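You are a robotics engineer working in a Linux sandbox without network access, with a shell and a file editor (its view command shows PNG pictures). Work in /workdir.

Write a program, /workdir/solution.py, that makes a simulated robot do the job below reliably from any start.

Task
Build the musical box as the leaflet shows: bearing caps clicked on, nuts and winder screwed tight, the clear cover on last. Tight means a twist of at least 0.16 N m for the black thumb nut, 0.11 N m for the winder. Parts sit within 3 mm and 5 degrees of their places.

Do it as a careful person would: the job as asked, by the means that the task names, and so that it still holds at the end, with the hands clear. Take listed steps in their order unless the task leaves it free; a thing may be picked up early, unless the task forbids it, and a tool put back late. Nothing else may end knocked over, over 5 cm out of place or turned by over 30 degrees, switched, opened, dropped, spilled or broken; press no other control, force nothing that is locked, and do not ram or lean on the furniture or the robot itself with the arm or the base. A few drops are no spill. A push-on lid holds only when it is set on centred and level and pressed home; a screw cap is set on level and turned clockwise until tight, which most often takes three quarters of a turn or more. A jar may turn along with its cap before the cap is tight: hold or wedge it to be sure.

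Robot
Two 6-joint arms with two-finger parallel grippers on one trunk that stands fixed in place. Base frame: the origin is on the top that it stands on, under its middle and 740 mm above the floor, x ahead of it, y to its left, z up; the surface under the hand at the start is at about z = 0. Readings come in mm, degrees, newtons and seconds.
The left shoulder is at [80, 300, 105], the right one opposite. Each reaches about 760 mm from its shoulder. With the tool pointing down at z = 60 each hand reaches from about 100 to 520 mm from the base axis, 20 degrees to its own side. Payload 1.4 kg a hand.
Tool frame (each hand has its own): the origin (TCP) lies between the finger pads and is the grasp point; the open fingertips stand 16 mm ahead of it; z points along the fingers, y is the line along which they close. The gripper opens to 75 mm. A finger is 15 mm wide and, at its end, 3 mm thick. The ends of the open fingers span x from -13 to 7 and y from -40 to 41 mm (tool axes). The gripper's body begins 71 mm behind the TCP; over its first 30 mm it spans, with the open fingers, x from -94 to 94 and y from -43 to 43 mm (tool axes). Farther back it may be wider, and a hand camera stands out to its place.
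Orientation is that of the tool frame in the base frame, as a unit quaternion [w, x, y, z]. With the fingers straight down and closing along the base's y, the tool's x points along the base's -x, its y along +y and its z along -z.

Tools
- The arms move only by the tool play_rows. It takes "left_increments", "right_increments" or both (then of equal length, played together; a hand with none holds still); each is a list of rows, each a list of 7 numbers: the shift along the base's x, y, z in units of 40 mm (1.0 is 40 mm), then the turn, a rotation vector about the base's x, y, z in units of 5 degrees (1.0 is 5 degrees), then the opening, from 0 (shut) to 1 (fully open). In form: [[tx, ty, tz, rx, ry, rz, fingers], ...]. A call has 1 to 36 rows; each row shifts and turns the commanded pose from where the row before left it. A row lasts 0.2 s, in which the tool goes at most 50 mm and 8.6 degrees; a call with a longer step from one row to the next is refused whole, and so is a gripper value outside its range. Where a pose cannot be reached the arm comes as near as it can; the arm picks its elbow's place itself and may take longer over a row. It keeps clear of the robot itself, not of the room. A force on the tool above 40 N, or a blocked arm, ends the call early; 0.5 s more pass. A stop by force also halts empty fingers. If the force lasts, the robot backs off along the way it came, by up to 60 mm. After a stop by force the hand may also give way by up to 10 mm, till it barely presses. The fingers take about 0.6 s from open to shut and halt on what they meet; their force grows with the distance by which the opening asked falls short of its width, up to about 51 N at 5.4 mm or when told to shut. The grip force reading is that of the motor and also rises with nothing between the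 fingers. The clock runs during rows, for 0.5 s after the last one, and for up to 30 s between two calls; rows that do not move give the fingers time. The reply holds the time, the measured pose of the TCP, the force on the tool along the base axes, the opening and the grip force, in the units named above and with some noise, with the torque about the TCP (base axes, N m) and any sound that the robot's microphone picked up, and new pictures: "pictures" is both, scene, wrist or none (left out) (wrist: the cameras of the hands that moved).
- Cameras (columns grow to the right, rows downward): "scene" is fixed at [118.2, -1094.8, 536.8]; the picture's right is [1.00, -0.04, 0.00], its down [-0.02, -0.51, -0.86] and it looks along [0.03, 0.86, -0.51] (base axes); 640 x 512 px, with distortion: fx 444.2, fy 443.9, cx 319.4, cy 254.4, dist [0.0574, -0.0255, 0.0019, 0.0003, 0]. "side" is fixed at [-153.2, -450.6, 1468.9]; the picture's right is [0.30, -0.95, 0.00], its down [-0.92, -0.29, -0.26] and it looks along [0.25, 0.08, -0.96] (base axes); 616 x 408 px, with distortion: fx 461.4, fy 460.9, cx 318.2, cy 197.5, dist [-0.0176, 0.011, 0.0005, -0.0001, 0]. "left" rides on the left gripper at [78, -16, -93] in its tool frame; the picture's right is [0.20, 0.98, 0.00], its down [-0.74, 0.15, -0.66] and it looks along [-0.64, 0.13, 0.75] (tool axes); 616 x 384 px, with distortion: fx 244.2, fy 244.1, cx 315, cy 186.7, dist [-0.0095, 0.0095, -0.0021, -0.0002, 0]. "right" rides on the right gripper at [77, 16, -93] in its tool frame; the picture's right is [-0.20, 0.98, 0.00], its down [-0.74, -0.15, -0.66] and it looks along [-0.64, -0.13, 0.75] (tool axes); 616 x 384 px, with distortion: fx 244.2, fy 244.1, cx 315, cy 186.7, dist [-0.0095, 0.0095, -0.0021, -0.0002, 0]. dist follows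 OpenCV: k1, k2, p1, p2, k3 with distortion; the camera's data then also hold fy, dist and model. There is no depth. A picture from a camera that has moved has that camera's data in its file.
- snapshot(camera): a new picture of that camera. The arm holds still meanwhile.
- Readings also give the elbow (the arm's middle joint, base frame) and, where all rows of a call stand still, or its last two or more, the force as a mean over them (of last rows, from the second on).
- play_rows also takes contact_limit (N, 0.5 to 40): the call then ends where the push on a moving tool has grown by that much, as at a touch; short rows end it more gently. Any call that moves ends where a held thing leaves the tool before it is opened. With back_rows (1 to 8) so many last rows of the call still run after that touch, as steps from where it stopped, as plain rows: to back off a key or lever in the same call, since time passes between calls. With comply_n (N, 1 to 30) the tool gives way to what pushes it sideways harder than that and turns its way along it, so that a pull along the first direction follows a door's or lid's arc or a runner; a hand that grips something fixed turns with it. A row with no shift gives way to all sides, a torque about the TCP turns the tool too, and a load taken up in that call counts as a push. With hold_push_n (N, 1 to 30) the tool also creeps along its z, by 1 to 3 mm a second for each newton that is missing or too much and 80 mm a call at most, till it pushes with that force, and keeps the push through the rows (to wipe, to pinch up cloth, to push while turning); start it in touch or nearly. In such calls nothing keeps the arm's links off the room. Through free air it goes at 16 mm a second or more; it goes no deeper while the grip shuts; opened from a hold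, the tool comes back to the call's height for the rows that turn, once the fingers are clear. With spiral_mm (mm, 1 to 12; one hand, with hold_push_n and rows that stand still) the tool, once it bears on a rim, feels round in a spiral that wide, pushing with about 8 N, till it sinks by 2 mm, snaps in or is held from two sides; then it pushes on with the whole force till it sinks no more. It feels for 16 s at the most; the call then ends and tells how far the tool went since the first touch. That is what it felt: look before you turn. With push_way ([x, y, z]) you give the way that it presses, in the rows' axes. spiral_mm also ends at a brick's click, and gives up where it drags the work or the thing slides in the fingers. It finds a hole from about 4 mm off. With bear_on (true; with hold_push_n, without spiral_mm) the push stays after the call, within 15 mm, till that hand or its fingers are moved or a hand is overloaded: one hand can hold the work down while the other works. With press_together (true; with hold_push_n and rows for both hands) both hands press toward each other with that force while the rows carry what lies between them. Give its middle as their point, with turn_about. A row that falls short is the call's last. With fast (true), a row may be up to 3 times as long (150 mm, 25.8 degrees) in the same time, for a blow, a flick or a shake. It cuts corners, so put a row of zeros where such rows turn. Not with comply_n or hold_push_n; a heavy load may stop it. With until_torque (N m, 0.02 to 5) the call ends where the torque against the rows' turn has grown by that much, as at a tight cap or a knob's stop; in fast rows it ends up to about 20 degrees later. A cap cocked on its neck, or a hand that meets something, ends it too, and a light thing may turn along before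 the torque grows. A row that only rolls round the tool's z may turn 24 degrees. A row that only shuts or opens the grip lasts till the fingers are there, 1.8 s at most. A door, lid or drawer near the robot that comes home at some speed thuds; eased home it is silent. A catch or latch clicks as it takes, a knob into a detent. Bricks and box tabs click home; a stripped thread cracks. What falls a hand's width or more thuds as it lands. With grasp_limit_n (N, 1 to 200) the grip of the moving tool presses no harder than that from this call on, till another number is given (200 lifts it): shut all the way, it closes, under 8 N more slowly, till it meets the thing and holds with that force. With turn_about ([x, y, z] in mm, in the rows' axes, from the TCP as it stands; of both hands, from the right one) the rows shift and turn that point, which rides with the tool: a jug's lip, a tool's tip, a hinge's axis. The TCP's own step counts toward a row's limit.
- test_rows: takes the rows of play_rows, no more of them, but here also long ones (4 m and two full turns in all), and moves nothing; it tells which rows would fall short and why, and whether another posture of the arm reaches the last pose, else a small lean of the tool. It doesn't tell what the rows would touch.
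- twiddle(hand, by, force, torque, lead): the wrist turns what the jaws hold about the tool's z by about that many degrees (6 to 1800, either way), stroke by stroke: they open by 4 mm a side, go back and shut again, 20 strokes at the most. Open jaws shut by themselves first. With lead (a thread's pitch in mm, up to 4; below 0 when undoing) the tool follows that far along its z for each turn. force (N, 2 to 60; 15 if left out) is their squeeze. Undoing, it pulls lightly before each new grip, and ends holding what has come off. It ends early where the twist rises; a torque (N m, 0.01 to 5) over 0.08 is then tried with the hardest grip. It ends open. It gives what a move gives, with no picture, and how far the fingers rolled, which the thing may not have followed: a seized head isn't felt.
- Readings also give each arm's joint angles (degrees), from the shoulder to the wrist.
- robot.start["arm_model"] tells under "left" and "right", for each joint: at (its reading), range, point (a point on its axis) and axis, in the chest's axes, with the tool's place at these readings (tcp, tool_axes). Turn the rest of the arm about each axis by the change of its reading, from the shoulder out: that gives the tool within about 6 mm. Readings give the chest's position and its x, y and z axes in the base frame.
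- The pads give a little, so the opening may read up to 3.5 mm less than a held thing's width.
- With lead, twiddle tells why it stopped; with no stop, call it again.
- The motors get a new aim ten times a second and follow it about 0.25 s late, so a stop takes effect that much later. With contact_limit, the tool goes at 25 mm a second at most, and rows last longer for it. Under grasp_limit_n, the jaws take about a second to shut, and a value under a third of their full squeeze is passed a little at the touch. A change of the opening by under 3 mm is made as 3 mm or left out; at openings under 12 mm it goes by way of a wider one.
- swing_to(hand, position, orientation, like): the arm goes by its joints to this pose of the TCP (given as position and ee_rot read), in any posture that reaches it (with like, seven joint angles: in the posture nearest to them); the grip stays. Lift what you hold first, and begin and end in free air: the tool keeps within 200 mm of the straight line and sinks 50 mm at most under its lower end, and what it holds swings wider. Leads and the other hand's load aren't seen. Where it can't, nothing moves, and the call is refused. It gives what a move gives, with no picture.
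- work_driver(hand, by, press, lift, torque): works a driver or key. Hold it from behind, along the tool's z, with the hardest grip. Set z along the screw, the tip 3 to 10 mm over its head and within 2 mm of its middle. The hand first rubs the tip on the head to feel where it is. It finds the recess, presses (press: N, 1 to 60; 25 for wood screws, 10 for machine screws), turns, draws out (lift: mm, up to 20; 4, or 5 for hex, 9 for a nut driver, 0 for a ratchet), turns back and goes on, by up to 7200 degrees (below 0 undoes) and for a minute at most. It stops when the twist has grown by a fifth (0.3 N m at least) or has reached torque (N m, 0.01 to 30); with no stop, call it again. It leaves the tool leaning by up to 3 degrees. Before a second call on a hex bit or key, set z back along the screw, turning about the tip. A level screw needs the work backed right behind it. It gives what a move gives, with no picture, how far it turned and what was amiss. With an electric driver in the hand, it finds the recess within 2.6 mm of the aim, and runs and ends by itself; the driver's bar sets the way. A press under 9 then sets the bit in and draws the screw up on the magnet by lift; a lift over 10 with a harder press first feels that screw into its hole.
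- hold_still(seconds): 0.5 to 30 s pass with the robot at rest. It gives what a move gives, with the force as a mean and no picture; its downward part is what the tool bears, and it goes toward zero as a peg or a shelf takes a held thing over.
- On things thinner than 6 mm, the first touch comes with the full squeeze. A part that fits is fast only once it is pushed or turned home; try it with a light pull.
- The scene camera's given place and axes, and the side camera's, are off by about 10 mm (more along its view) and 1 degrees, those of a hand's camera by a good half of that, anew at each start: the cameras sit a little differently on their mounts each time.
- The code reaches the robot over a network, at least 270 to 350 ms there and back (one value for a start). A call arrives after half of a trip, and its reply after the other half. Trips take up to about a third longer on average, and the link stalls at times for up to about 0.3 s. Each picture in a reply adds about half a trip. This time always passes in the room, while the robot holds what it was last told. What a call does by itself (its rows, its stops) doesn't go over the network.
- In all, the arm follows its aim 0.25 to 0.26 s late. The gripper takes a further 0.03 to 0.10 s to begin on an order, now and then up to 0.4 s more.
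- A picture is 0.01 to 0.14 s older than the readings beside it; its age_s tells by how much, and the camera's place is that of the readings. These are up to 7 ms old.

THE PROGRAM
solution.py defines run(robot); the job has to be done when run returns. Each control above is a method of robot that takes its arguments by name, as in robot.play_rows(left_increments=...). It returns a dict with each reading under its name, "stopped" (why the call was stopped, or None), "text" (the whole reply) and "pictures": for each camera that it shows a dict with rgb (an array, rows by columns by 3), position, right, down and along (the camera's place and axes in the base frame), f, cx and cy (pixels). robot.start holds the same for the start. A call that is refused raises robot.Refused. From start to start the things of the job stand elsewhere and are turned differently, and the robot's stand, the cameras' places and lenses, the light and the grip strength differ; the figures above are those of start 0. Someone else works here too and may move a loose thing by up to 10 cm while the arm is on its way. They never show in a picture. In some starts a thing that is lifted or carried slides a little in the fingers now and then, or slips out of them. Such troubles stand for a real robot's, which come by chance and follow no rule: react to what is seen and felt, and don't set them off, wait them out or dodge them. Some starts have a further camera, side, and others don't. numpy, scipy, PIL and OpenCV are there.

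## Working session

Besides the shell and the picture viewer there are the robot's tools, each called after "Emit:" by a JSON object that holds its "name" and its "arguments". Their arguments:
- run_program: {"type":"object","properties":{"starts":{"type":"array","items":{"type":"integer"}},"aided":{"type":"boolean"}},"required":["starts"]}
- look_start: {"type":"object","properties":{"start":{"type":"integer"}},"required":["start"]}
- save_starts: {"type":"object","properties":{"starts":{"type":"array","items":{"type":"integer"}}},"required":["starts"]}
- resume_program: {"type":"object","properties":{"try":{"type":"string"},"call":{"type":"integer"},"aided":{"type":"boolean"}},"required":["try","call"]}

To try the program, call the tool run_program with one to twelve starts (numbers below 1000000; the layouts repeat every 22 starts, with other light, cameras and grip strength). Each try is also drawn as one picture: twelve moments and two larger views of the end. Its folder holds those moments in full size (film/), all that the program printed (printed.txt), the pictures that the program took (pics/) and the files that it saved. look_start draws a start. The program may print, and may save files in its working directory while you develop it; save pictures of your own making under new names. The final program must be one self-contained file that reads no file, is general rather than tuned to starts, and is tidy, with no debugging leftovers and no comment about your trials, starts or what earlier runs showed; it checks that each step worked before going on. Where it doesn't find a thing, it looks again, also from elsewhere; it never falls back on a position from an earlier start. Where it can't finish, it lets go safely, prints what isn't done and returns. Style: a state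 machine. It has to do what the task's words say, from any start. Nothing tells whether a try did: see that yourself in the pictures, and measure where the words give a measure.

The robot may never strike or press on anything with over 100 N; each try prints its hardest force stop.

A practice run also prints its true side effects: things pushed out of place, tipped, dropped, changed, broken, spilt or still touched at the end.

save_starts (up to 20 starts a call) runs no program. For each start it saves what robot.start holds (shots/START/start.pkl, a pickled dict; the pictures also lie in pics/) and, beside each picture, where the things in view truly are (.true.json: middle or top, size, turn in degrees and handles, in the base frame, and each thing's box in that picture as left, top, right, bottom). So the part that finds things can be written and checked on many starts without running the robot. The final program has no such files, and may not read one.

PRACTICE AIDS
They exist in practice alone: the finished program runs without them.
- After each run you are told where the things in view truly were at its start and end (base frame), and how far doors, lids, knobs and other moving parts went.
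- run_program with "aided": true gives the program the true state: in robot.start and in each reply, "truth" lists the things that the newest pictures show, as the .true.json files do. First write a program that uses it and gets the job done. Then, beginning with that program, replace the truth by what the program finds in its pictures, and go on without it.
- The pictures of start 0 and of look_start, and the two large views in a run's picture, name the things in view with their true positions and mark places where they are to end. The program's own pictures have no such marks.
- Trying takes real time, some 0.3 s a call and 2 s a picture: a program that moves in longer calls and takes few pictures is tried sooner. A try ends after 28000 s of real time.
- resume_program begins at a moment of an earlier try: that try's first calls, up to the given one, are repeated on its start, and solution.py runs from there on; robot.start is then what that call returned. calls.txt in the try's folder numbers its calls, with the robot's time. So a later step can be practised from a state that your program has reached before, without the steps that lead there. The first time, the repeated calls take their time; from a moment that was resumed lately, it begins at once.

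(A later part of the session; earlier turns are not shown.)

```bash
cd /workdir && cat src/d_*.py src/e_*.py
```

```text
# ---------------------------------------------------------------- pictures

COLOURS = ["table", "black", "steel", "white", "brass", "walnut", "blue", "red", "copper", "pine", "wire"]


def ramp(value, low, high):
    return np.clip((value - low) / (high - low), 0, 1)


def channel_of(colour):
    return 8 + COLOURS.index(colour)


class Picture:
    """One picture of a hand's camera, with its edge and colour maps."""

    def __init__(self, data, arm):
        self.arm, self.joints, self.gap, self.load = arm, arm.joints, arm.gap, arm.load
        self.rgb = np.asarray(data["rgb"])
        self.height, self.width = self.rgb.shape[:2]
        self.K = np.array([[data["f"], 0, data["cx"]], [0, data.get("fy", data["f"]), data["cy"]], [0, 0, 1]], float)
        self.dist = np.array(data.get("dist", np.zeros(5)), float)
        smooth = cv2.GaussianBlur(np.float32(self.rgb / 255) ** 0.75 * 255, (0, 0), 0.7)
        gx, gy = cv2.Scharr(smooth, cv2.CV_32F, 1, 0), cv2.Scharr(smooth, cv2.CV_32F, 0, 1)
        self.slopes = [np.int16(np.rint(g)) for g in (gx, gy)]
        self.grain = 0.5 + 2.0 * float(np.percentile(np.linalg.norm(gx[::4, ::4] / 32, axis=2), 30))
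        self.pyramid = [np.dstack([np.int8(np.rint(127 * maps)) for maps in (self.edge_maps(gx / 32, gy / 32), self.colour_maps())])]
        self.colour = self.pyramid[0][..., 8:]

    def colour_maps(self):
        """How much each pixel looks like each material; the green table sets the white balance."""
        log = np.log(cv2.GaussianBlur(np.float32(self.rgb), (0, 0), 0.8) + 8)
        red, blue = log[..., 0] - log[..., 1], log[..., 2] - log[..., 1]
        green = (red < -0.09) & (red > -0.4) & (blue < 0) & (blue > -0.3) & (log[..., 1] > 3.7)
        r0, b0, l0 = (float(np.median(v[green])) for v in (red, blue, log[..., 1])) if green.mean() > 0.02 else (-0.2, -0.11, 4.7)
        red, blue, light = red - r0, blue - b0, log[..., 1] - l0
        thing = np.maximum(ramp(red / -r0, 0.3, 0.65), ramp(np.abs(blue), 0.15, 0.25))
        grey = thing * ramp(-red, -0.38, -0.3) * ramp(blue, -0.12, -0.02) * ramp(-blue, -0.35, -0.25)
        warm = ramp(red, 0.12, 0.22)
        maps = {"table": (1 - thing) * ramp(light, -1.3, -0.9),
                "black": grey * ramp(-light, 0.3, 0.55),
                "steel": grey * ramp(light, -0.75, -0.45),
                "white": grey * ramp(light, 0.2, 0.42),
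                "brass": warm * ramp(-blue - 1.2 * (red - 0.2), 0.08, 0.22),
                "walnut": ramp(red, 0.32, 0.45) * ramp(blue + 0.7 * red, -0.05, 0.08),
                "blue": ramp(blue, 0.25, 0.4),
                "red": ramp(red + blue, 0.35, 0.6) * ramp(red, 0.65, 0.85),
                "copper": ramp(red, 0.5, 0.62) * ramp(-blue, 0.15, 0.3),
                "pine": warm * ramp(-blue, 0.03, 0.1) * ramp(blue, -0.6, -0.42) * ramp(-red, -0.58, -0.48)}
        broad = cv2.morphologyEx(cv2.blur(maps["brass"], (3, 3)), cv2.MORPH_OPEN, np.ones((15, 15), np.uint8))
        maps["wire"] = np.maximum(0, maps["brass"] - 1.5 * cv2.dilate(broad, np.ones((7, 7), np.uint8)))
        return np.stack([maps[name] for name in COLOURS], -1)

    def edge_maps(self, gx, gy):
        """Edges by their direction, in 8 channels."""
        xx, yy, xy = (np.einsum("ijk,ijk->ij", a, b) for a, b in ((gx, gx), (gy, gy), (gx, gy)))
        total = xx + yy + 1e-6
        strength = total / (total + (3 * self.grain) ** 2)
        c, s = (xx - yy) / total, 2 * xy / total
        along = [np.maximum(0, c * math.cos(k * math.pi / 4) + s * math.sin(k * math.pi / 4)) for k in range(8)]
        edges = np.stack([strength * a * a * a for a in along], -1)
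        return cv2.GaussianBlur(edges - cv2.blur(edges, (21, 21)), (0, 0), 0.8)

    def read(self, uv, channel, level=0):
        """The edge and colour maps at some pixels, blurred over 2 ** level pixels."""
        while len(self.pyramid) <= level:
            self.pyramid.append(np.float16(cv2.pyrDown(np.float32(self.pyramid[-1]))))
        maps, at = self.pyramid[level], np.rint(uv / 2 ** level).astype(int)
        return np.float32(maps[np.clip(at[..., 1], 0, len(maps) - 1), np.clip(at[..., 0], 0, maps.shape[1] - 1), channel]) / 127

    def silhouette(self, shape, T):
        """For each pixel, the number of the solid that shows there, counted from 1; the shape is at T in the camera's frame."""
        image = np.zeros((self.height, self.width), np.uint8)
        for k in np.argsort([-np.linalg.norm(apply(T, solid.mean(0))) for solid in shape.solids]):
            points = apply(T, np.vstack([shape.solids[k], shape.points[shape.owner == k]]))
            if (points[:, 2] > 5).sum() > 2:
                cv2.fillConvexPoly(image, cv2.convexHull(np.int32(self.pixels(points[points[:, 2] > 5]) * 8)), int(k + 1), shift=3)
        return image

    def pixels(self, points):
        """Where points in the camera's frame show."""
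        depth = np.maximum(points[..., 2], 1.0)
        x, y = np.clip(points[..., 0] / depth, -2, 2), np.clip(points[..., 1] / depth, -2, 2)
        k1, k2, p1, p2, k3 = self.dist
        r = x * x + y * y
        gain = 1 + r * (k1 + r * (k2 + r * k3))
        return np.stack([self.K[0, 0] * (x * gain + 2 * p1 * x * y + p2 * (r + 2 * x * x)) + self.K[0, 2],
                         self.K[1, 1] * (y * gain + p1 * (r + 2 * y * y) + 2 * p2 * x * y) + self.K[1, 2]], -1)

    def rays(self, uv):
        flat_rays = cv2.undistortPoints(np.asarray(uv, float).reshape(-1, 1, 2), self.K, self.dist).reshape(-1, 2)
        return np.c_[flat_rays, np.ones(len(flat_rays))]

    def inside(self, uv, border=4):
        return (uv.min(-1) > border) & (uv[..., 0] < self.width - 1 - border) & (uv[..., 1] < self.height - 1 - border)

    def edges_near(self, uv, normals, reach):
        """Places (pixels along the normals) and strengths of the edges near some points."""
        t = np.arange(-reach - 2, reach + 2.01)
        at = np.float32(uv[:, None] + t[None, :, None] * normals[:, None])
        gx, gy = (cv2.remap(g, at[..., 0], at[..., 1], cv2.INTER_LINEAR) / 32 for g in self.slopes)
        nx, ny = normals[:, 0, None, None], normals[:, 1, None, None]
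        g = np.linalg.norm(gx * nx + gy * ny, axis=2)
        across = np.linalg.norm(gy * nx - gx * ny, axis=2)[:, 1:-1]
        a, b, c = g[:, :-2], g[:, 1:-1], g[:, 2:]
        peak = (b > a) & (b >= c) & (b > self.grain) & (across < 0.7 * b + 0.5 * self.grain)
        place = t[1:-1] + 0.5 * (a - c) / np.minimum(a - 2 * b + c, -1e-6)
        strength = b * b / (b * b + (2.5 * self.grain) ** 2) * np.minimum(b / 8, 1) ** 0.5
        return np.where(peak, place, 0), np.where(peak, strength, 0)


class Outline:
    """The edge points of a shape that a picture shows, with the shape at T in the camera's frame.

    others are the (shape, pose in the camera's frame) pairs that may stand in the way."""

    def __init__(self, picture, shape, T, others, most=2000):
        index, outer = shape.edges_from(inv(T)[:3, 3])
        whole = shape.weights[index].sum()
        skip = 1 + len(index) // most
        index, outer = index[::skip], outer[::skip]
        P = apply(T, shape.points[index])
        keep = (P[:, 2] > 15) & picture.inside(picture.pixels(P))
        for blocker, place, slack in [(shape, T, 0.2)] + [(s, p, -1.0) for s, p in others]:
            centre = apply(place, blocker.centre)
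            along = P @ centre / (P * P).sum(1)
            near = keep & (np.linalg.norm(P * np.clip(along, 0, 1)[:, None] - centre, axis=1) < blocker.radius + 2)
            if near.any():
                back = inv(place)
                keep[near] = ~blocker.hides(apply(back, P[near]), back[:3, 3], slack)
        self.index, self.outer, P = index[keep], outer[keep], P[keep]
        self.points, self.colours = shape.points[self.index], shape.colours[shape.owner[self.index]]
        self.uv = picture.pixels(P)
        self.slope = np.stack([(picture.pixels(P + 0.01 * axis) - self.uv) / 0.01 for axis in T[:3, :3].T], -1)
        tangent = np.einsum("nij,nj->ni", self.slope, shape.tangents[self.index])
        scale = np.linalg.norm(tangent, axis=1) + 1e-9
        self.normals = tangent[:, ::-1] * (-1, 1) / scale[:, None]
        outward = np.einsum("nij,nj->ni", self.slope, shape.normals[0][self.index] + shape.normals[1][self.index])
        self.normals *= np.where((outward * self.normals).sum(1) < 0, -1, 1)[:, None]
        self.weights = shape.weights[self.index] * np.minimum(1, scale / 1.5) * np.where(self.outer, 1, 0.6)
        self.share = skip * shape.weights[self.index].sum() / max(whole, 1e-9)

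    def jacobian(self):
        """Pixels that each point moves along its normal for a twist of the shape."""
        g = np.einsum("ni,nij->nj", self.normals, self.slope)
        return np.c_[g, np.cross(self.points, g) * math.pi / 180]


def search(picture, shape, T, spread, others):
    """The twist within spread (a covariance) at which the shape's edges and colours fit best."""
    random = np.random.default_rng(0)
    best, cloud, stiffness = np.zeros(6), spread, np.linalg.inv(spread + 1e-4 * np.eye(6))
    for _ in range(9):
        seen = Outline(picture, shape, T @ twist(best), others, 400)
        if len(seen.index) < 8:
            break
        A = seen.jacobian()
        wobble = math.sqrt(np.mean(((A @ cloud) * A).sum(1)))
        if wobble < 0.9:
            break
        level = int(np.clip(math.log2(wobble / 1.6), 0, 4))
        values, vectors = np.linalg.eigh(cloud)
        tries = best + random.standard_normal((500, 6)) * np.sqrt(np.maximum(values, 0)) @ vectors.T
        P = np.einsum("kij,nj->kni", T[:3, :3] @ spin(tries[:, 3:]), seen.points) + apply(T, tries[:, :3])[:, None]
        uv = picture.pixels(P)
        direction = np.rint(np.arctan2(seen.normals[:, 1], seen.normals[:, 0]) / (math.pi / 8)).astype(int) % 8
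        channel = np.array([channel_of(c) if c else 0 for c in seen.colours])
        reach = seen.normals * max(2.0, 1.5 * 2 ** level)
        contrast = (picture.read(uv - reach, channel, level) - picture.read(uv + reach, channel, level)) * (seen.outer & (channel > 0))
        score = (picture.read(uv, direction, level) * 1.5 ** level + 0.6 * contrast) @ seen.weights / seen.weights.sum()
        score -= 0.003 * ((tries @ stiffness) * tries).sum(1)
        top = tries[np.argsort(-score)[:30]]
        rank = 1 / np.arange(2, 32)
        best = rank @ top / rank.sum()
        cloud = 0.8 * np.cov(top.T) + 0.15 * cloud
    return best


class Fit:
    """A shape's pose settled on a picture's edges, beginning at T @ twist(begin).

    spread is the covariance about T that was known before."""

    def __init__(self, picture, shape, T, spread, others, begin=np.zeros(6)):
        stiffness = np.linalg.inv(spread + 1e-4 * np.eye(6))
        self.move, self.support, self.share, self.surprise = np.array(begin, float), 0.0, 0.0, 0.0
        self.information, self.pull = np.zeros((6, 6)), np.zeros(6)
        for reach, blur in ((4, 1.8), (3, 1.1), (2, 0.7)):
            self.T = T @ twist(self.move)
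            seen = Outline(picture, shape, self.T, others)
            if len(seen.index) < 8:
                return
            A = np.c_[seen.jacobian(), seen.outer]
            places, strengths = picture.edges_near(seen.uv, seen.normals, reach)
            step = np.zeros(7)
            for _ in range(4):
                vote = strengths * np.exp(-0.5 * ((places - (A @ step)[:, None]) / blur) ** 2)
                votes = vote.sum(1)
                found = votes / (votes + 0.15)
                weighted = A.T * (seen.weights * found / (0.5 + blur * blur))
                H, g = weighted @ A, weighted @ ((vote * places).sum(1) / (votes + 1e-9))
                H[6, 6] += 1 / 0.25 ** 2
                prior = np.zeros((7, 7))
                prior[:6, :6] = stiffness
                step = np.linalg.solve(H + prior, g - np.r_[stiffness @ self.move, 0])
            self.information = H[:6, :6] - np.outer(H[:6, 6], H[6, :6]) / H[6, 6]
            self.pull = g[:6] - H[:6, 6] * g[6] / H[6, 6] + self.information @ self.move
            self.move = self.move + step[:6]
        self.T, self.share = T @ twist(self.move), seen.share
        self.support = float(seen.weights @ found / seen.weights.sum())
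        self.surprise = math.sqrt(self.move @ stiffness @ self.move)


def depths_along(rays, shape, T, glass=False):
    """How deep in the picture some rays from the camera meet each solid of a shape that is at T in its frame."""
    return shape.depths(inv(T)[:3, 3], rays @ T[:3, :3], 0, glass)


def likeness(picture, shape, T, others, only=COLOURS):
    """How far the shape at T covers its own colours (or only some), how far these end at its outline,
    and how much table shows round it."""
    own = np.uint8(picture.silhouette(shape, T) > 0)
    near, far = (cv2.dilate(own, np.ones((size, size), np.uint8)) for size in (3, 11))
    inner, ring = (at[::1 + len(at) // 600] for at in (np.argwhere(own), np.argwhere(far > near)))
    if len(inner) < 10:
        return 0.0, 0.0, 0.0
    at = np.vstack([inner, ring])
    rays, colours = picture.rays(at[:, ::-1]), picture.colour[at[:, 0], at[:, 1]] / 127
    depths = depths_along(rays, shape, T)
    in_front = np.min([depths_along(rays, *other).min(1) for other in others], 0)
    channels = np.array([COLOURS.index(c) if c in only else 0 for c in shape.colours])
    shown = np.where(depths.min(1) < in_front + 1, channels[depths.argmin(1)], 0)[:len(inner)]
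    if (shown > 0).sum() < 10:
        return 0.0, 0.0, 0.0
    inside = float(colours[np.nonzero(shown)[0], shown[shown > 0]].mean())
    ring = colours[len(inner):][np.isinf(in_front[len(inner):])]
    if len(ring) < 10:
        return inside, 1.0, 0.0
    return inside, 1 - float(ring[:, np.unique(channels[channels > 0])].max(1).mean()), float(ring[:, 0].mean())


# ---------------------------------------------------------------- what is believed: a Kalman filter over the arms' errors and the things' poses

def variance(*sigmas):
    return np.diag(np.square(np.array(sigmas, float)))


class Body:
    """A thing with its pose: in the base frame, or in the tool's frame while an arm holds it.

    slot and scale are where the filter keeps the pose's error, and how much larger than its model the thing looks."""

    def __init__(self, name, shape, slot, scale):
        self.name, self.shape, self.slot, self.scale = name, shape, slot, scale
        self.T, self.holder, self.seat = None, None, None

    def own(self, spread):
        """A spread along the base's axes, or about the pads of the arm that holds the body, in the body's own frame."""
        turned = adjoint(inv(self.T) @ shift(*(PAD if self.holder else self.T[:3, 3])))
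        return turned @ spread @ turned.T


class Belief:
    """Each arm has errors of its joints' zeros, a sag, errors of its camera's mount and of its own stand,
    and a rest that holds near one posture only."""

    JOINTS, MOUNT, LOCAL, STAND = slice(0, 9), slice(9, 15), slice(15, 21), slice(21, 27)
    ARM_SPREAD = variance(0.8, 1.0, 1.2, 2.5, 2.0, 3.0, 0.5, 0.5, 0.5, 7, 5, 7, 0.4, 0.4, 0.4,
                          0.6, 0.6, 0.6, 0.2, 0.2, 0.2, 9, 5, 5, 0.7, 0.8, 0.1)

    def __init__(self):
        self.x, self.P = np.zeros(0), np.zeros((0, 0))
        self.bodies, self.base = [], None

    def allot(self, spread):
        slot = slice(len(self.x), len(self.x) + len(spread))
        self.x, self.P = np.pad(self.x, (0, len(spread))), np.pad(self.P, (0, len(spread)))
        self.P[slot, slot] = spread
        return slot

    def add(self, name, shape):
        self.bodies.append(Body(name, shape, self.allot(np.zeros((6, 6))), self.allot(variance(0.25 / shape.radius))))
        return self.bodies[-1]

    def put(self, body, T, spread, holder=None):
        """Forgets what was known of a body's pose."""
        body.T, body.holder, body.seat = T, holder, None
        self.P[body.slot], self.P[:, body.slot] = 0, 0
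        self.loosen(body, spread)

    def loosen(self, body, spread):
        self.P[body.slot, body.slot] += body.own(spread)

    def seat(self, body, seat):
        """The body now sits on the base, at this pose in the base's frame."""
        self.put(body, self.base.T @ seat, np.zeros((6, 6)))
        body.seat = seat

    def merge(self, body):
        """The body now counts as a piece of the base."""
        self.base.shape = self.base.shape.joined(body.shape, body.seat)
        self.bodies.remove(body)

    def doubt(self, arm):
        """Allows that an arm is farther off in its posture than is usual."""
        local = self.part(arm, self.LOCAL)
        self.P[local, local] += variance(3, 3, 3, 1, 1, 1)

    def part(self, arm, which):
        return slice(arm.slot.start + which.start, arm.slot.start + which.stop)

    @staticmethod
    def joint_errors(q):
        """How each joint's error follows from the zeros and the sag in the posture q."""
        frames = links(q, 1)
        out = about(2, q[0])[:, 0]
        ahead = [(apply(frames[-1], (-30, 0, -100)) - frames[i][:3, 3]) @ out for i in (1, 2, 3)]
        return np.c_[np.eye(6), np.pad(np.diag(ahead) / 400, ((1, 2), (0, 0)))]

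    def true_joints(self, arm, q):
        return q + self.joint_errors(q) @ self.x[arm.slot][self.JOINTS]

    def stand(self, arm):
        return arm.foot @ twist(self.x[arm.slot][self.STAND]) @ inv(arm.foot)

    def tool(self, arm, q):
        """Where the tool truly is when the joints read q."""
        return self.stand(arm) @ links(self.true_joints(arm, q), arm.side)[-1] @ twist(self.x[arm.slot][self.LOCAL])

    def reading_for(self, arm, T):
        """The joint readings at which the tool truly is at T."""
        true = joints_for(inv(self.stand(arm)) @ T @ inv(twist(self.x[arm.slot][self.LOCAL])), arm.side)
        q = true
        for _ in range(2):
            q = q + true - self.true_joints(arm, q)
        return q

    def rough_readings(self, arm, T):
        """The same for an array of poses, to half a degree."""
        return joints_for(inv(self.stand(arm)) @ T, arm.side) - self.x[arm.slot][:6]

    def mount(self, arm):
        return twist(self.x[arm.slot][self.MOUNT]) @ arm.mount

    def camera(self, picture):
        return self.tool(picture.arm, picture.joints) @ self.mount(picture.arm)

    def where(self, body):
        if body.seat is not None:
            return self.base.T @ body.seat
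        return body.T if body.holder is None else self.tool(body.holder, body.holder.joints) @ body.T

    def travel(self, arm, q):
        """The arm is now in the posture q: the farther it went, the less of the local error holds."""
        kept = math.exp(-np.abs((q - arm.believed_at) * (1, 1, 1, 0.7, 0.7, 0.4)).max() / 30)
        local = self.part(arm, self.LOCAL)
        self.x[local] *= kept
        self.P[local] *= kept
        self.P[:, local] *= kept
        self.P[local, local] += (1 - kept * kept) * self.ARM_SPREAD[self.LOCAL, self.LOCAL]
        arm.believed_at = q

    def drift(self, arm, q, T):
        """How the errors of an arm in the posture q move a frame T that is thought to ride with its tool."""
        H = np.zeros((6, len(self.x)))
        frames = links(self.true_joints(arm, q), arm.side)
        axes = np.array([f[:3, a] * s for f, a, s in zip(frames, (2, 1, 1, 1, 0, 2), (arm.side, 1, 1, 1, -arm.side, -arm.side))])
        screws = np.c_[np.cross([f[:3, 3] for f in frames[:6]], axes) * math.pi / 180, axes].T
        H[:, self.part(arm, self.STAND)] = adjoint(inv(T) @ arm.foot)
        H[:, self.part(arm, self.JOINTS)] = adjoint(inv(T) @ self.stand(arm)) @ screws @ self.joint_errors(q)
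        H[:, self.part(arm, self.LOCAL)] = adjoint(inv(T) @ self.tool(arm, q))
        return H

    def expect(self, picture, body):
        """A body's pose as the camera should see it, and how that depends on the state."""
        arm = picture.arm
        if body.holder is arm:
            in_tool, H = body.T, np.zeros((6, len(self.x)))
        else:
            T = self.where(body)
            in_tool, H = inv(self.tool(arm, picture.joints)) @ T, -self.drift(arm, picture.joints, T)
            if body.holder is not None:
                H += self.drift(body.holder, body.holder.joints, T)
        seen = inv(self.mount(arm)) @ in_tool
        ray = inv(seen)[:3, 3] - body.shape.centre
        H[:, self.part(arm, self.MOUNT)] = -adjoint(inv(in_tool))
        H[:, body.slot], H[:3, body.scale.start] = np.eye(6), ray
        return seen @ shift(*ray * self.x[body.scale]), H

    def blockers(self, picture, but=None):
        """All that may hide something in the picture, placed in the camera's frame."""
        arm = picture.arm
        from_tool, from_world = inv(self.mount(arm)), inv(self.camera(picture))
        found = [(shape, from_tool @ T) for shape, T in gripper_blockers(picture.gap)]
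        for body in self.bodies:
            if body is not but and body.T is not None:
                found.append((body.shape, from_tool @ body.T if body.holder is arm else from_world @ self.where(body)))
            if body.holder not in (None, arm):
                found += [(shape, from_world @ body.holder.tool @ T) for shape, T in gripper_blockers(body.holder.gap)]
        return found

    def unexplained(self, picture):
        """The pixels that show nothing known."""
        return np.max([picture.silhouette(*blocker) for blocker in self.blockers(picture)], 0) == 0

    def measure(self, picture, body, pinned=None, spread=None):
        """Fits a body to a picture near where it is expected.

        pinned tells to how many mm its line of sight is known; spread takes the place of what the filter knows."""
        self.travel(picture.arm, picture.joints)
        T, H = self.expect(picture, body)
        spread = H @ self.P @ H.T if spread is None else body.own(spread)
        if pinned:
            across = np.linalg.svd([inv(T)[:3, 3] - body.shape.centre])[2][1:] @ adjoint(shift(*-body.shape.centre))[:3]
            spread -= spread @ across.T @ np.linalg.solve(across @ spread @ across.T + pinned ** 2 * np.eye(2), across @ spread)
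        others = self.blockers(picture, body)
        fit = Fit(picture, body.shape, T, spread, others, search(picture, body.shape, T, spread, others))
        fit.H = H
        return fit

    def update(self, H, information, pull):
        PH = self.P @ H.T
        gain = PH @ np.linalg.inv(np.eye(len(H)) + information @ H @ PH)
        self.x += gain @ pull
        self.P -= gain @ information @ PH.T
        self.P = (self.P + self.P.T) / 2
        for body in self.bodies:
            if body.T is not None:
                body.T = body.T @ twist(self.x[body.slot])
            self.x[body.slot] = 0

    def learn(self, fit):
        """Takes a fit in, allowing for the models' own errors."""
        sight = inv(fit.T)[:3, 3]
        rough = variance(0.12, 0.12, 0.12, 0.08, 0.08, 0.08)
        rough[:3, :3] += np.outer(sight, sight) * 0.003 ** 2
        soften = np.linalg.inv(np.eye(6) + fit.information @ rough)
        self.update(fit.H, soften @ fit.information, soften @ fit.pull)

    def feel(self, arm, point, height, sigma=0.35):
        """Takes in that a point of the tool, or of its load if it has one, touches something that high."""
        H = self.drift(arm, arm.joints, shift(*point))[2:3]
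        if arm.load is not None:
            H[:, arm.load.slot] = adjoint(inv(shift(*point)) @ self.where(arm.load))[2]
        self.update(H, np.eye(1) / sigma ** 2, np.array([height - point[2]]) / sigma ** 2)

    def see_fingers(self, picture):
        """Finds how the camera sits on its mount from where the open fingers show."""
        lines = FingerLines(picture.gap)
        T, H = inv(self.mount(picture.arm)), np.zeros((6, len(self.x)))
        H[:, self.part(picture.arm, self.MOUNT)] = -np.eye(6)
        spread = H @ self.P @ H.T
        fits = [Fit(picture, lines, T, spread, (), search(picture, lines, T, spread * wider, ())) for wider in (1, 1.5, 2.5)]
        fit = max(fits, key=lambda f: f.support)
        fit.H = H
        if fit.support > 0.6:
            self.learn(fit)
        return fit.support > 0.6
```

```bash
cd /workdir && cat src/f_*.py
```

```text
# ---------------------------------------------------------------- the arms

ROW_MM, ROW_DEGREES, MOST_ROWS = 45.0, 8.0, 36


class Setback(Exception):
    """Something did not go as planned."""


def rows_needed(a, b, mm=ROW_MM):
    distance, angle = apart(a, b)
    return max(distance / mm, angle / ROW_DEGREES)


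def rows_along(way, opening):
    return [np.r_[(b[:3, 3] - a[:3, 3]) / 40, spin_of(b[:3, :3] @ a[:3, :3].T) / 5, opening / FULL_GAP].round(6).tolist()
            for a, b in zip(way, way[1:])]


def between(a, b, share):
    return pose(spin(share * spin_of(b[:3, :3] @ a[:3, :3].T)) @ a[:3, :3], a[:3, 3] + share * (b[:3, 3] - a[:3, 3]))


class Arm:
    """One arm. Poses given to it are true ones; the belief turns them into readings.

    load is the body that it holds, grasp the grip with which it took that; clicks counts those heard during its moves."""

    def __init__(self, name, robot, belief):
        self.name, self.robot, self.belief = name, robot, belief
        self.side = 1 if name == "right" else -1
        self.slot, self.foot = belief.allot(belief.ARM_SPREAD), mirrored(shift(*COLUMN[:2]), self.side)
        self.load, self.grasp, self.opening, self.clicks, self.believed_at = None, None, FULL_GAP, 0, np.zeros(6)
        self.note(robot.start)
        camera = robot.start["pictures"][name]
        u, _, vt = np.linalg.svd(np.array([camera["right"], camera["down"], camera["along"]], float).T)
        self.mount = inv(self.reading) @ pose(u @ vt, camera["position"])

    def note(self, reply):
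        w, x, y, z = reply[self.name + "_ee_rot"]
        self.reading = pose(Rotation.from_quat([x, y, z, w]).as_matrix(), reply[self.name + "_position"])
        self.joints = joints_for(self.reading, self.side)
        if np.isnan(self.joints).any():
            self.joints = np.array(reply[self.name + "_joint angles"])[[0, 1, 3, 4, 5, 6]]
        self.gap, self.reply = reply[self.name + "_finger_gap"], reply
        self.belief.travel(self, self.joints)

    @property
    def tool(self):
        return self.belief.tool(self, self.joints)

    def holds(self, width):
        return max(2.0, width - 5.5) < self.gap < width + 4.5

    def reading_at(self, q):
        return links(q, self.side)[-1]

    def reading_for(self, T):
        q = self.belief.reading_for(self, T)
        if leeway(q) < 0.5:
            raise Setback("the arm does not reach there")
        return self.reading_at(q)

    def play(self, readings=(), rest=1, look=False, origin=None, then=None, **options):
        """Goes through the readings, a row each, stays for some rows, and then may set another opening.

        The rows count from the origin, or else from where the tool is. Returns why it was stopped, if it was."""
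        way = [self.reading if origin is None else origin, *readings]
        rows = rows_along(way + way[-1:] * rest, self.opening) + ([] if then is None else rows_along(way[-1:] * 2, then))
        while rows:
            count = math.ceil(len(rows) / math.ceil(len(rows) / MOST_ROWS))
            if look and count == len(rows):
                options["pictures"] = "wrist"
            try:
                self.note(self.robot.play_rows(**{self.name + "_increments": rows[:count]}, **options))
            except self.robot.Refused as refusal:
                raise Setback(f"a move was refused: {refusal}") from refusal
            rows = rows[count:]
            self.clicks += bool(re.search("heard:.*(snap|click)", self.reply["text"]))
            if self.load is not None and self.opening == 0 and self.gap < max(2.0, self.grasp.width - 8):
                raise Setback("it slipped out of the fingers")
            if self.reply["stopped"]:
                return self.reply["stopped"]
            if "out of reach" in self.reply["text"] and (rows or max(apart(self.reading, way[-1])) > 2.5):
                raise Setback("the arm fell short")
        self.opening = self.opening if then is None else then
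        return None

    def readings_through(self, postures):
        """A reading for each row of a way that goes from posture to posture by the joints."""
        corners = [self.joints, *postures]
        fine = np.vstack([np.linspace(a, b, 20, endpoint=False) for a, b in zip(corners, corners[1:])] + corners[-1:])
        poses = [self.reading_at(q) for q in fine]
        gone = np.cumsum([0] + [rows_needed(a, b) for a, b in zip(poses, poses[1:])])
        marks = np.linspace(0, gone[-1], math.ceil(gone[-1] + 1e-6) + 1)[1:]
        return [self.reading_at([np.interp(mark, gone, joint) for joint in fine.T]) for mark in marks]

    def follow(self, postures, **options):
        if self.play(self.readings_through(postures), **options):
            raise Setback("the arm was stopped on its way")

    def keeps_off_body(self, readings, last=MOST_ROWS):
        """Asks the robot whether the last so many rows of a way keep clear of its own body."""
        way = [self.reading, *readings[::-math.ceil(len(readings) / MOST_ROWS)][::-1]]
        try:
            answer = self.robot.test_rows(**{self.name + "_increments": rows_along(way, self.opening)})["text"]
        except self.robot.Refused:
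            return True
        short = re.search(r"short: row ([\d, ]+).*robot's body", answer)
        return not short or int(short[1].split(",")[-1]) < len(way) - last

    def probe(self, T, step, **options):
        """Goes straight towards T, so many mm a row. Returns why it was stopped, if it was."""
        end = self.reading_for(T)
        count = math.ceil(rows_needed(self.reading, end, step) + 1e-6)
        return self.play([between(self.reading, end, (i + 1) / count) for i in range(count)], **options)

    def glide(self, T, step=15.0, **options):
        if self.probe(T, step, **options):
            raise Setback("the arm was stopped on its way")

    def grip(self, opening, **options):
        self.opening = float(np.clip(opening, 0, FULL_GAP))
        self.play(**options)

    def picture(self):
        """The picture that came with the last reply, or else a new one."""
        if self.name not in (self.reply.get("pictures") or {}):
            self.play(look=True)
        return Picture(self.reply["pictures"][self.name], self)
```

```bash
cd /workdir && cat src/g_*.py
```

```text
# ---------------------------------------------------------------- keeping clear of things

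HOVER = 30.0
GRIPPER_CORNERS = np.vstack([FINGER_END, FINGER_ROOT, PALM.corners, CAMERA.corners])
SILHOUETTE = np.unique(np.c_[GRIPPER_CORNERS, np.ones(len(GRIPPER_CORNERS))], axis=0)
POLE = Shape([("", rod(56, 0, 45)), ("", rod(43, 45, 75)), ("", np.vstack([rod(22, 75, 76, 15), rod(22, 699, 700, -229)]))], step=10)
PILLAR = Shape([("", rod(54, 0, 70)), ("", slab(38, 101, 0, 20))], step=10)
NEIGHBOURS = Shape([("", box(-95, 260, 200, 520, 0, 75))], step=10)


def polar(azimuth, reach, height, pitch=4.0):
    """The posture with the tool that far from the arm's column; azimuths count towards the other arm."""
    return joints_for(pose(facing(azimuth, pitch), (*(COLUMN[:2] + reach * about(2, azimuth)[:2, 0]), height)), 1)


TUCKED, PARKED = polar(0, 210, 175), polar(-55, 200, 170)


def separation(shape, T, other, place, least=30.0):
    """About how far two placed shapes are apart, up to least; negative if they overlap."""
    if np.linalg.norm(apply(T, shape.centre) - apply(place, other.centre)) < shape.radius + other.radius + least:
        for a, b, relative in ((shape, other, inv(place) @ T), (other, shape, inv(T) @ place)):
            points, margin = apply(relative, a.probes), max(least, 0)
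            points = points[((points > b.bounds[0] - margin) & (points < b.bounds[1] + margin)).all(1)]
            if len(points):
                least = min(least, float(b.distance(points).min()))
    return least


class Bulk:
    """The room that an arm takes up with its tool at T: solids for the hand and its load, balls for the links."""

    RADII = np.array([46, 40, 34, 34, 38] + [45] * 6 + [29] * 7 + [38], float)
    WRIST, UPPER_ARM = slice(0, 5), slice(11, 19)

    def __init__(self, arm, T, gap, load=None, q=None):
        self.arm, self.T = arm, T
        self.solids = [(FINGER_SHAPES[s], T @ shift(y=s * gap / 2), 0) for s in (1, -1)] + [(PALM, T, 2), (CAMERA, T, 2)]
        if load is not None:
            self.solids.append((load.shape, T @ load.T, 0))
        frames = links(joints_for(T, arm.side) if q is None else q, arm.side)
        shoulder, elbow, bend, wrist = (frame[:3, 3] for frame in frames[1:5])
        self.centres = np.array([apply(frames[6], (-44, 0, -115)), wrist, *apply(frames[4], [(-55, 0, 0), (55, 0, 0)]), (wrist + bend) / 2,
                                 *np.linspace(bend, elbow, 6), *np.linspace(elbow, shoulder, 9)[1:-1], apply(frames[0], (13, 0, 0))])

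    def height(self):
        return min(lowest(T, shape.corners)[2] for shape, T, _ in self.solids)

    def from_shape(self, shape, place, least):
        if lowest(-place, shape.corners)[2] < least + 3 - (self.centres[:11, 2] - self.RADII[:11]).min():
            least = min(least, float((shape.distance(apply(inv(place), self.centres[:11])) - self.RADII[:11]).min()) - 3)
        for solid, T, margin in self.solids:
            least = separation(solid, T, shape, place, least + margin) - margin
        return least

    def from_balls(self, centres, radii, links_):
        least = (np.linalg.norm(self.centres[links_, None] - centres, axis=2) - self.RADII[links_, None] - radii).min()
        return min(least, *[(shape.distance(apply(inv(T), centres)) - radii).min() for shape, T, _ in self.solids])

    def clearance(self, obstacles, other=None, least=25.0):
        """The room that is left to the obstacles, to the arm's own upper part and to the other arm, up to least."""
        least = min(least, self.from_balls(self.centres[self.UPPER_ARM], self.RADII[self.UPPER_ARM], self.WRIST))
        if other is not None:
            least = min(least, self.from_balls(other.centres, self.RADII, slice(None)) - 5)
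            obstacles = obstacles + [(shape, T) for shape, T, _ in other.solids]
        for shape, place in obstacles:
            least = self.from_shape(shape, place, least)
        return least


def joint_distance(a, b):
    return np.abs((b - a) * (1, 1, 1, 0.6, 0.6, 0.3)).max()


class Room:
    """What the arms have to keep clear of, and ways around it.

    mishaps are tool poses at which something went wrong; margin is the room that open fingers must have."""

    def __init__(self, belief, arms, table):
        self.belief, self.arms, self.table, self.mishaps, self.margin = belief, arms, table, [], 1.0
        self.trunk = [(POLE, np.eye(4))] + [(PILLAR, arm.foot) for arm in arms]
        self.fixtures = list(self.trunk)

    def other(self, arm):
        return self.arms[self.arms[0] is arm]

    def obstacles(self, but=None):
        return self.fixtures + [(body.shape, self.belief.where(body)) for body in self.belief.bodies
                                if body.T is not None and body.holder is None and body is not but]

    def freedom(self, arm, tools):
        return leeway(self.belief.rough_readings(arm, tools))

    def bulk(self, arm, q):
        return Bulk(arm, self.belief.tool(arm, q), max(arm.gap, arm.opening), arm.load, q)

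    def near_body(self, arm, readings):
        """Whether the hand comes so near the robot itself that only the robot can tell if it may."""
        return any(Bulk(arm, T, arm.gap).clearance(self.trunk, least=32) < 32 for T in readings)

    def may_reach(self, arm, T):
        """Whether the robot lets the tool come down to T."""
        low, high = (self.belief.rough_readings(arm, raised(T, height)) for height in (-3, HOVER))
        return (min(leeway(low), leeway(high)) < 0 or not self.near_body(arm, [T])
                or arm.keeps_off_body(arm.readings_through([np.r_[high[0], TUCKED[1:]], high]) + [arm.reading_at(low)], 2))

    def way(self, arm, goal):
        """Postures that lead to the goal (joint readings) in free air."""
        obstacles, other = self.obstacles(), self.bulk(self.other(arm), self.other(arm).joints)

        def room_at(q):
            bulk = self.bulk(arm, q)
            return min(bulk.height() - 20, bulk.clearance(obstacles, other))

        def detours(q):
            reach = max(200.0, np.linalg.norm(arm.reading_at(q)[:2, 3] - arm.foot[:2, 3]))
            up = [q - (0, math.degrees(height / reach), 0, 0, 0, 0) for height in (40, 100)]
            tucked = np.r_[q[0], TUCKED[1:5], q[5]]
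            return [[], up[:1], up[1:], [tucked], [up[0], tucked]]

        def length(corners):
            return sum(joint_distance(a, b) + 3 for a, b in zip(corners, corners[1:]))

        def ease(a, b):
            """1 if there is plenty of room all the way from a to b, below 0 if there is too little."""
            key = (*a, *b)
            if key not in legs:
                legs[key] = 1.0 if leeway(b) > 0.5 else -1.0
                for q in np.linspace(a, b, 3 + int(joint_distance(a, b) / 2.5)):
                    if legs[key] >= 0:
                        needed, wanted = (min(most, *[room - less + rise * joint_distance(q, end) for end, room in ends])
                                          for most, less, rise in ((5, 5, 0.4), (18, 1, 1)))
                        legs[key] = min(legs[key], (room_at(q) - needed) / (wanted - needed))
            return legs[key]

        legs, ends = {}, [(q, room_at(q)) for q in (arm.joints, goal)]
        outs, backs, random = detours(arm.joints), detours(goal), np.random.default_rng(0)
        ways = sorted(([arm.joints, *out, *back[::-1], goal] for out in outs for back in backs), key=length)
        for _ in range(40):
            via = polar((arm.joints[0] + goal[0]) / 2 + random.uniform(-40, 40), random.uniform(200, 340), random.uniform(150, 260), 20)
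            ways.append([arm.joints, *outs[random.integers(3)], np.r_[via[:5], random.uniform(-100, 100)], *backs[random.integers(3)], goal])
        rated = []
        for corners in ways:
            rated.append(1.0)
            for a, b in zip(corners, corners[1:]):
                rated[-1] = min(rated[-1], ease(a, b)) if rated[-1] >= 0 else rated[-1]
            if rated[-1] >= max([0, *rated[:-1]]):
                readings = arm.readings_through(corners[1:])
                if self.near_body(arm, readings) and not arm.keeps_off_body(readings):
                    rated[-1] = -1
            if max(rated) >= (1 if len(rated) < 25 else 0.7):
                break
        if max(rated) < 0:
            raise Setback("no free way for the arm")
        return ways[int(np.argmax(rated))][1:]

    def viewpoint(self, arm, point, distance, roll):
        """A free pose of the tool from which the camera sees a point well, with the wrist's roll near the given one; or None."""
        tools = np.array([pose(facing(yaw, pitch), point) @ shift(20, 0, -distance) for yaw in range(0, 360, 10) for pitch in (5, 15, 25, 35)])
        q = self.belief.rough_readings(arm, tools)
        costs = np.where(leeway(q) > 8, np.abs(q[:, 5] - roll) / 20 + 15 * (1 + tools[:, 2, 2]), np.inf)
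        obstacles = self.obstacles()
        return next((tools[i] for i in np.argsort(costs)[:30]
                     if costs[i] < np.inf and Bulk(arm, tools[i], FULL_GAP).clearance(obstacles) > 12), None)

    def stroke(self, body, axis):
        """The arm and grip that can roll farthest round a part on an upright axis, and between which yaws."""
        obstacles, best = self.obstacles(body), (0, None)
        for grip in (grip for grip in KINDS[body.name].grips if grip.fitting):
            tools = np.array([axis @ turn(2, yaw) @ grip.tool for yaw in range(0, 360, 5)])
            for arm in self.arms:
                free = np.minimum(self.freedom(arm, tools), self.freedom(arm, raised(tools, HOVER)) + 4) > 8
                if free.sum() - 8 * grip.cost > best[0]:
                    free = [ok and Bulk(arm, T, grip.opening).clearance(obstacles, least=3) > 2 for ok, T in zip(free, tools)] * 2
                    count, first = max((free[i:].index(False), i) for i in range(len(tools)))
                    if count - 8 * grip.cost > best[0]:
                        best = (count - 8 * grip.cost, (arm, grip, 5 * first, 5 * (first + count - 1)))
        if best[1] is None:
            raise Setback("no hand can turn it")
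        return best[1]


# ---------------------------------------------------------------- routes: which hand takes a part how, and where it sets it down

LEG_COST, MIDDLE, STAND_OFF = 12.0, (190, -40), 45.0


def leaning(shape, rest, lean):
    T = turn(0, lean) @ rest
    return raised(T, -lowest(T, shape.corners)[2]) if lean else rest


class Leg:
    """One pick and put: the part, turned by twin, is taken with the grip, let go at release and comes to lie at rest."""

    def __init__(self, arm, grip, twin, last=False, release=None, rest=None):
        self.arm, self.grip, self.twin, self.last, self.release, self.rest = arm, grip, twin, last, release, rest


class Holds:
    """What it costs each arm to hold a part at each of some poses, with each grip, in each of the part's twin turns.

    What the hand would run into is only worked out for those holds that come into question."""

    def __init__(self, room, obstacles, twins, grips, poses, hovers, gaps):
        self.room, self.obstacles, self.gaps, self.checked = room, obstacles, gaps, set()
        self.parked = [Bulk(arm, arm.reading_at(PARKED), FULL_GAP) for arm in room.arms]
        self.tools = np.array(poses)[:, None, None] @ (np.array(twins) @ np.array([grip.tool for grip in grips])[:, None])
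        self.costs = np.full((2, *self.tools.shape[:3]), np.inf)
        usable = self.tools[..., 2, 2] < -0.4
        usable[usable] = (self.tools[usable][:, 2] @ SILHOUETTE.T).min(1) > -0.6
        low, high = self.tools[usable], self.tools[usable]
        high[:, 2, 3] += np.broadcast_to(np.reshape(hovers, (-1, 1, 1)), usable.shape)[usable]
        for arm, costs in zip(room.arms, self.costs):
            q = room.belief.rough_readings(arm, low)
            free, behind_pole = np.minimum(leeway(q), room.freedom(arm, high) + 2), np.maximum(0, q[:, 0] - 95)
            costs[usable] = np.where(free > 6, 30 / np.maximum(free, 1) + 6 * (1 + low[:, 2, 2]) + behind_pole / 4, np.inf)

    def confirm(self, a, m, g, least):
        """Looks closely at the cheapest twin turns of a hold. Tells if its cost stands."""
        arm, costs = self.room.arms[a], self.costs[a, m, g]
        before = costs.min()
        while costs.min() < np.inf and (a, m, g, int(np.argmin(costs))) not in self.checked:
            s = int(np.argmin(costs))
            self.checked.add((a, m, g, s))
            T = self.tools[m, g, s]
            bulk = Bulk(arm, T, self.gaps[g])
            room = bulk.clearance(self.obstacles, self.parked[1 - a], least + 4) if bulk.height() > -0.6 else -99
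            mishaps = sum(who is arm and max(np.divide(apart(T, there), (20, 14))) < 1 for who, there in self.room.mishaps)
            costs[s] += np.inf if room < least else 1.5 * (least + 4 - room) + 8 * mishaps
        return costs.min() < before + 0.3

    def allowed(self, a, m, g):
        """Tells if the robot itself allows the cheapest twin turn of a hold."""
        s = np.argmin(self.costs[a, m, g])
        if not self.room.may_reach(self.room.arms[a], self.tools[m, g, s]):
            self.costs[a, m, g, s] = np.inf
        return self.costs[a, m, g, s] < np.inf


def picks(room, body, twins, grips):
    """The free ways to pick a body up where it lies, the cheapest first."""
    take = Holds(room, room.obstacles(body), twins, grips, [body.T], HOVER, [grip.opening for grip in grips])
    take.costs += np.array([grip.cost for grip in grips])[:, None]
    while take.costs.min() < np.inf:
        a, _, g, s = np.unravel_index(np.argmin(take.costs), take.costs.shape)
        if take.confirm(a, 0, g, room.margin) and np.argmin(take.costs[a, 0, g]) == s and take.allowed(a, 0, g):
            yield Leg(room.arms[a], grips[g], twins[s])
            take.costs[a, 0, g, s] = np.inf


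def skewed(body, kind):
    """Slightly turned forms of the usual grips, for a part that lies in a tight spot."""
    grips = []
    for grip, twin in itertools.product(kind.grips, kind.twins):
        T = body.T @ twin @ grip.tool
        for yaw, pitch in itertools.product((-13, 0, 13), (-7, 0, 7)) if T[2, 2] < -0.4 else ():
            turned = pose(about(2, yaw) @ T[:3, :3] @ about(1, pitch), apply(T, PAD)) @ shift(*-PAD)
            turned = raised(turned, lowest(T, FINGER_END)[2] - lowest(turned, FINGER_END)[2])
            grips.append(Grip(inv(body.T) @ turned, grip.width, grip.cost + abs(yaw) / 3, False, grip.span))
    return grips


def relays(room, body, rests):
    """Poses at which a body may be let go on free table, each with the pose in which it comes to lie."""
    table, found = room.table, []
    free = table.room(room.obstacles(body))
    spots = table.points[(free.flat > 16) & (table.points[:, 0] > 80)]
    yaws = [0] if len(KINDS[body.name].twins) == len(ROUND) else range(0, 360, 20)
    corners = apply(rests[0][0], body.shape.corners)
    footprint = np.linspace(corners.min(0), corners.max(0), 6)
    footprint = np.array([(x, y, 0) for x in footprint[:, 0] for y in footprint[:, 1]])
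    margins = np.array([table.at(free, spots[:, None] + footprint @ about(2, yaw).T).min(1) for yaw in yaws]).T
    costs = np.linalg.norm(spots[:, :2] - MIDDLE, axis=1) - 4 * np.minimum(margins.max(1), 40)
    costs[margins.max(1) < 10] = np.inf
    for _ in range(16):
        if costs.min(initial=np.inf) < np.inf:
            i = np.argmin(costs)
            costs[np.linalg.norm(spots - spots[i], axis=1) < 50] = np.inf
            found += [(flat(*spots[i, :2], 2.5, yaw) @ leaning(body.shape, rest, lean), flat(*spots[i], yaw) @ rest)
                      for rest, leans in rests for lean in leans for yaw, margin in zip(yaws, margins[i]) if margin > 10]
    return found


def way_back(room, body, origin):
    """The leg that puts a held body back where it lay, or else anywhere on the table."""
    arm = body.holder
    if room.freedom(arm, origin @ inv(body.T)) > 2 and abs(Bulk(arm, origin @ inv(body.T), arm.gap, body).height()) < 20:
        return Leg(arm, arm.grasp, np.eye(4), False, origin, origin)
    stations = relays(room, body, KINDS[body.name].rests)
    for release, rest in stations:
        T = release @ inv(body.T)
        if room.freedom(arm, T) > 4 and Bulk(arm, T, arm.gap).height() > 0 and Bulk(arm, T, arm.gap + 10).clearance(room.obstacles()) > 3:
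            return Leg(arm, arm.grasp, np.eye(4), False, release, rest)
    raise Setback("there is no place to put it down")


class Route:
    """The cheapest chain of picks and puts that takes a part to its seat, by way of free spots on the table if need be.

    A hand may fail to reach both ends, or to turn the part as far as it has to be turned."""

    def __init__(self, room, body, step):
        self.room, self.body, self.step, self.kind = room, body, step, KINDS[body.name]
        self.obstacles, self.here = room.obstacles(body), len(step.seats)
        seats = [room.belief.base.T @ seat for seat in step.seats]
        self.stations = [(raised(seat, step.drop), seat) for seat in seats] + [(body.T, body.T)]
        if self.solve(2 * LEG_COST):
            return
        self.stations += relays(room, body, self.kind.rests)
        if self.solve():
            return
        if body.holder or not self.solve(odd=[leg.grip for leg in itertools.islice(picks(room, body, ROUND[:1], skewed(body, self.kind)), 6)]):
            raise Setback("no hand can take it there")

    def solve(self, most=1e6, odd=()):
        """Looks for legs that cost no more than most. The odd grips serve for the first pick alone."""
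        here, arms, twins, count, holder = self.here, self.room.arms, self.kind.twins, len(self.stations), self.body.holder
        usual, releases, rests = len(self.kind.grips), *zip(*self.stations)
        grips = [*self.kind.grips, *odd, *([Grip(inv(self.body.T), holder.grasp.width, 0, holder.grasp.fitting)] if holder else [])]
        hovers = np.where(np.arange(count) < here, self.step.over - self.step.drop, HOVER)
        put = Holds(self.room, self.obstacles, twins, grips, releases, hovers, [grip.width + 5 for grip in grips])
        take = Holds(self.room, self.obstacles, twins, grips, rests, HOVER, [grip.opening for grip in grips])
        take.costs += np.array([grip.cost for grip in grips])[:, None] + LEG_COST
        take.costs[:, here + 1:, usual:] = np.inf
        put.costs += np.array([angle_between(a[2, :3], b[2, :3]) / 5 for a, b in self.stations])[:, None, None]
        put.costs[:, :here, [not grip.fitting for grip in grips]] = put.costs[:, here] = np.inf
        for _ in range(600):
            takes, puts = take.costs.min(3), put.costs.min(3)
            to_go = np.where(np.arange(count) < here, 0, np.inf)
            for _ in range(4):
                holding = (puts + to_go[:, None]).min(1)
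                to_go[here:] = (takes + holding[:, None]).min((0, 2))[here:]
            hold = (arms.index(holder), len(grips) - 1) if holder else None
            if (holding[hold] + LEG_COST if hold else to_go[here]) > most:
                return False
            m, sound, self.legs, used = here, True, [], []
            while m >= here and len(self.legs) < 5:
                a, g = hold or np.unravel_index(np.argmin(takes[:, m] + holding), holding.shape)
                end = int(np.argmin(puts[a, :, g] + to_go))
                sound &= (bool(hold) or take.confirm(a, m, g, self.room.margin)) & put.confirm(a, end, g, self.room.margin + (-1 if end < here else 3))
                self.legs.append(Leg(arms[a], grips[g], twins[np.argmin(take.costs[a, m, g])], end < here,
                                     *(T @ twins[np.argmin(put.costs[a, end, g])] for T in self.stations[end])))
                used += [(put, a, end, g)] + ([] if hold else [(take, a, m, g)])
                m, hold = end, None
            if sound and all(holds.allowed(*index) for holds, *index in used):
                return True
        return False


def meeting(room, giver, body, hold):
    """Where the giver, whose tool is at hold in the part's frame, can pass an upright grip of it to the other hand.

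    Returns the part's pose and the taker's leg, or None."""
    taker, kind, random = room.other(giver), KINDS[body.name], np.random.default_rng(0)
    tools = np.tile(np.eye(4), (6000, 1, 1))
    angles = random.uniform((-20, -85, -180), (130, 0, 180), (len(tools), 3)) * (taker.side, 1, 1)
    tools[:, :3, :3] = Rotation.from_euler("ZYZ", angles, degrees=True).as_matrix() @ DOWN
    tools[:, :3, 3] = random.uniform((180, -90, 130), (340, 90, 260), (len(tools), 3))
    free = np.minimum(room.freedom(taker, tools), room.freedom(taker, tools @ shift(z=-STAND_OFF)))
    options, obstacles = [], room.obstacles(body)
    for grip in kind.grips:
        for twin in kind.twins:
            given = tools @ inv(twin @ grip.tool) @ hold
            both = np.minimum(free, np.minimum(room.freedom(giver, given), room.freedom(giver, given @ shift(z=-STAND_OFF))))
            costs = np.where(both > 12, 60 / np.maximum(both, 1) + 3 * (tools @ taker.mount)[:, 2, 2] + tools[:, 2, 3] / 80, np.inf) + grip.cost
            options += [(costs[i], tools[i], given[i], grip, twin) for i in np.argsort(costs)[:25] if costs[i] < np.inf]
    for _, T, given, grip, twin in sorted(options, key=lambda option: option[0]):
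        giving, taking = Bulk(giver, given, 18), Bulk(taker, T, grip.opening)
        if (min(giving.height(), taking.height()) > 50 and min(giving.clearance(obstacles), taking.clearance(obstacles)) > 20
                and min(taking.clearance([], giving), Bulk(taker, T, grip.width).clearance([], giving) + 2) > 2):
            return given @ inv(hold), Leg(taker, grip, twin)
    return None


def pick_to_pass(room, body):
    """The leg with which a lying winder is best picked up so that the other hand can take it over by its wings."""
    for leg in itertools.chain(picks(room, body, HALF, FALLEN_WINDER.grips), picks(room, body, HALF[:1], skewed(body, FALLEN_WINDER))):
        if meeting(room, leg.arm, body, leg.twin @ leg.grip.tool):
            return leg
    raise Setback("no hand can pick it up")
```

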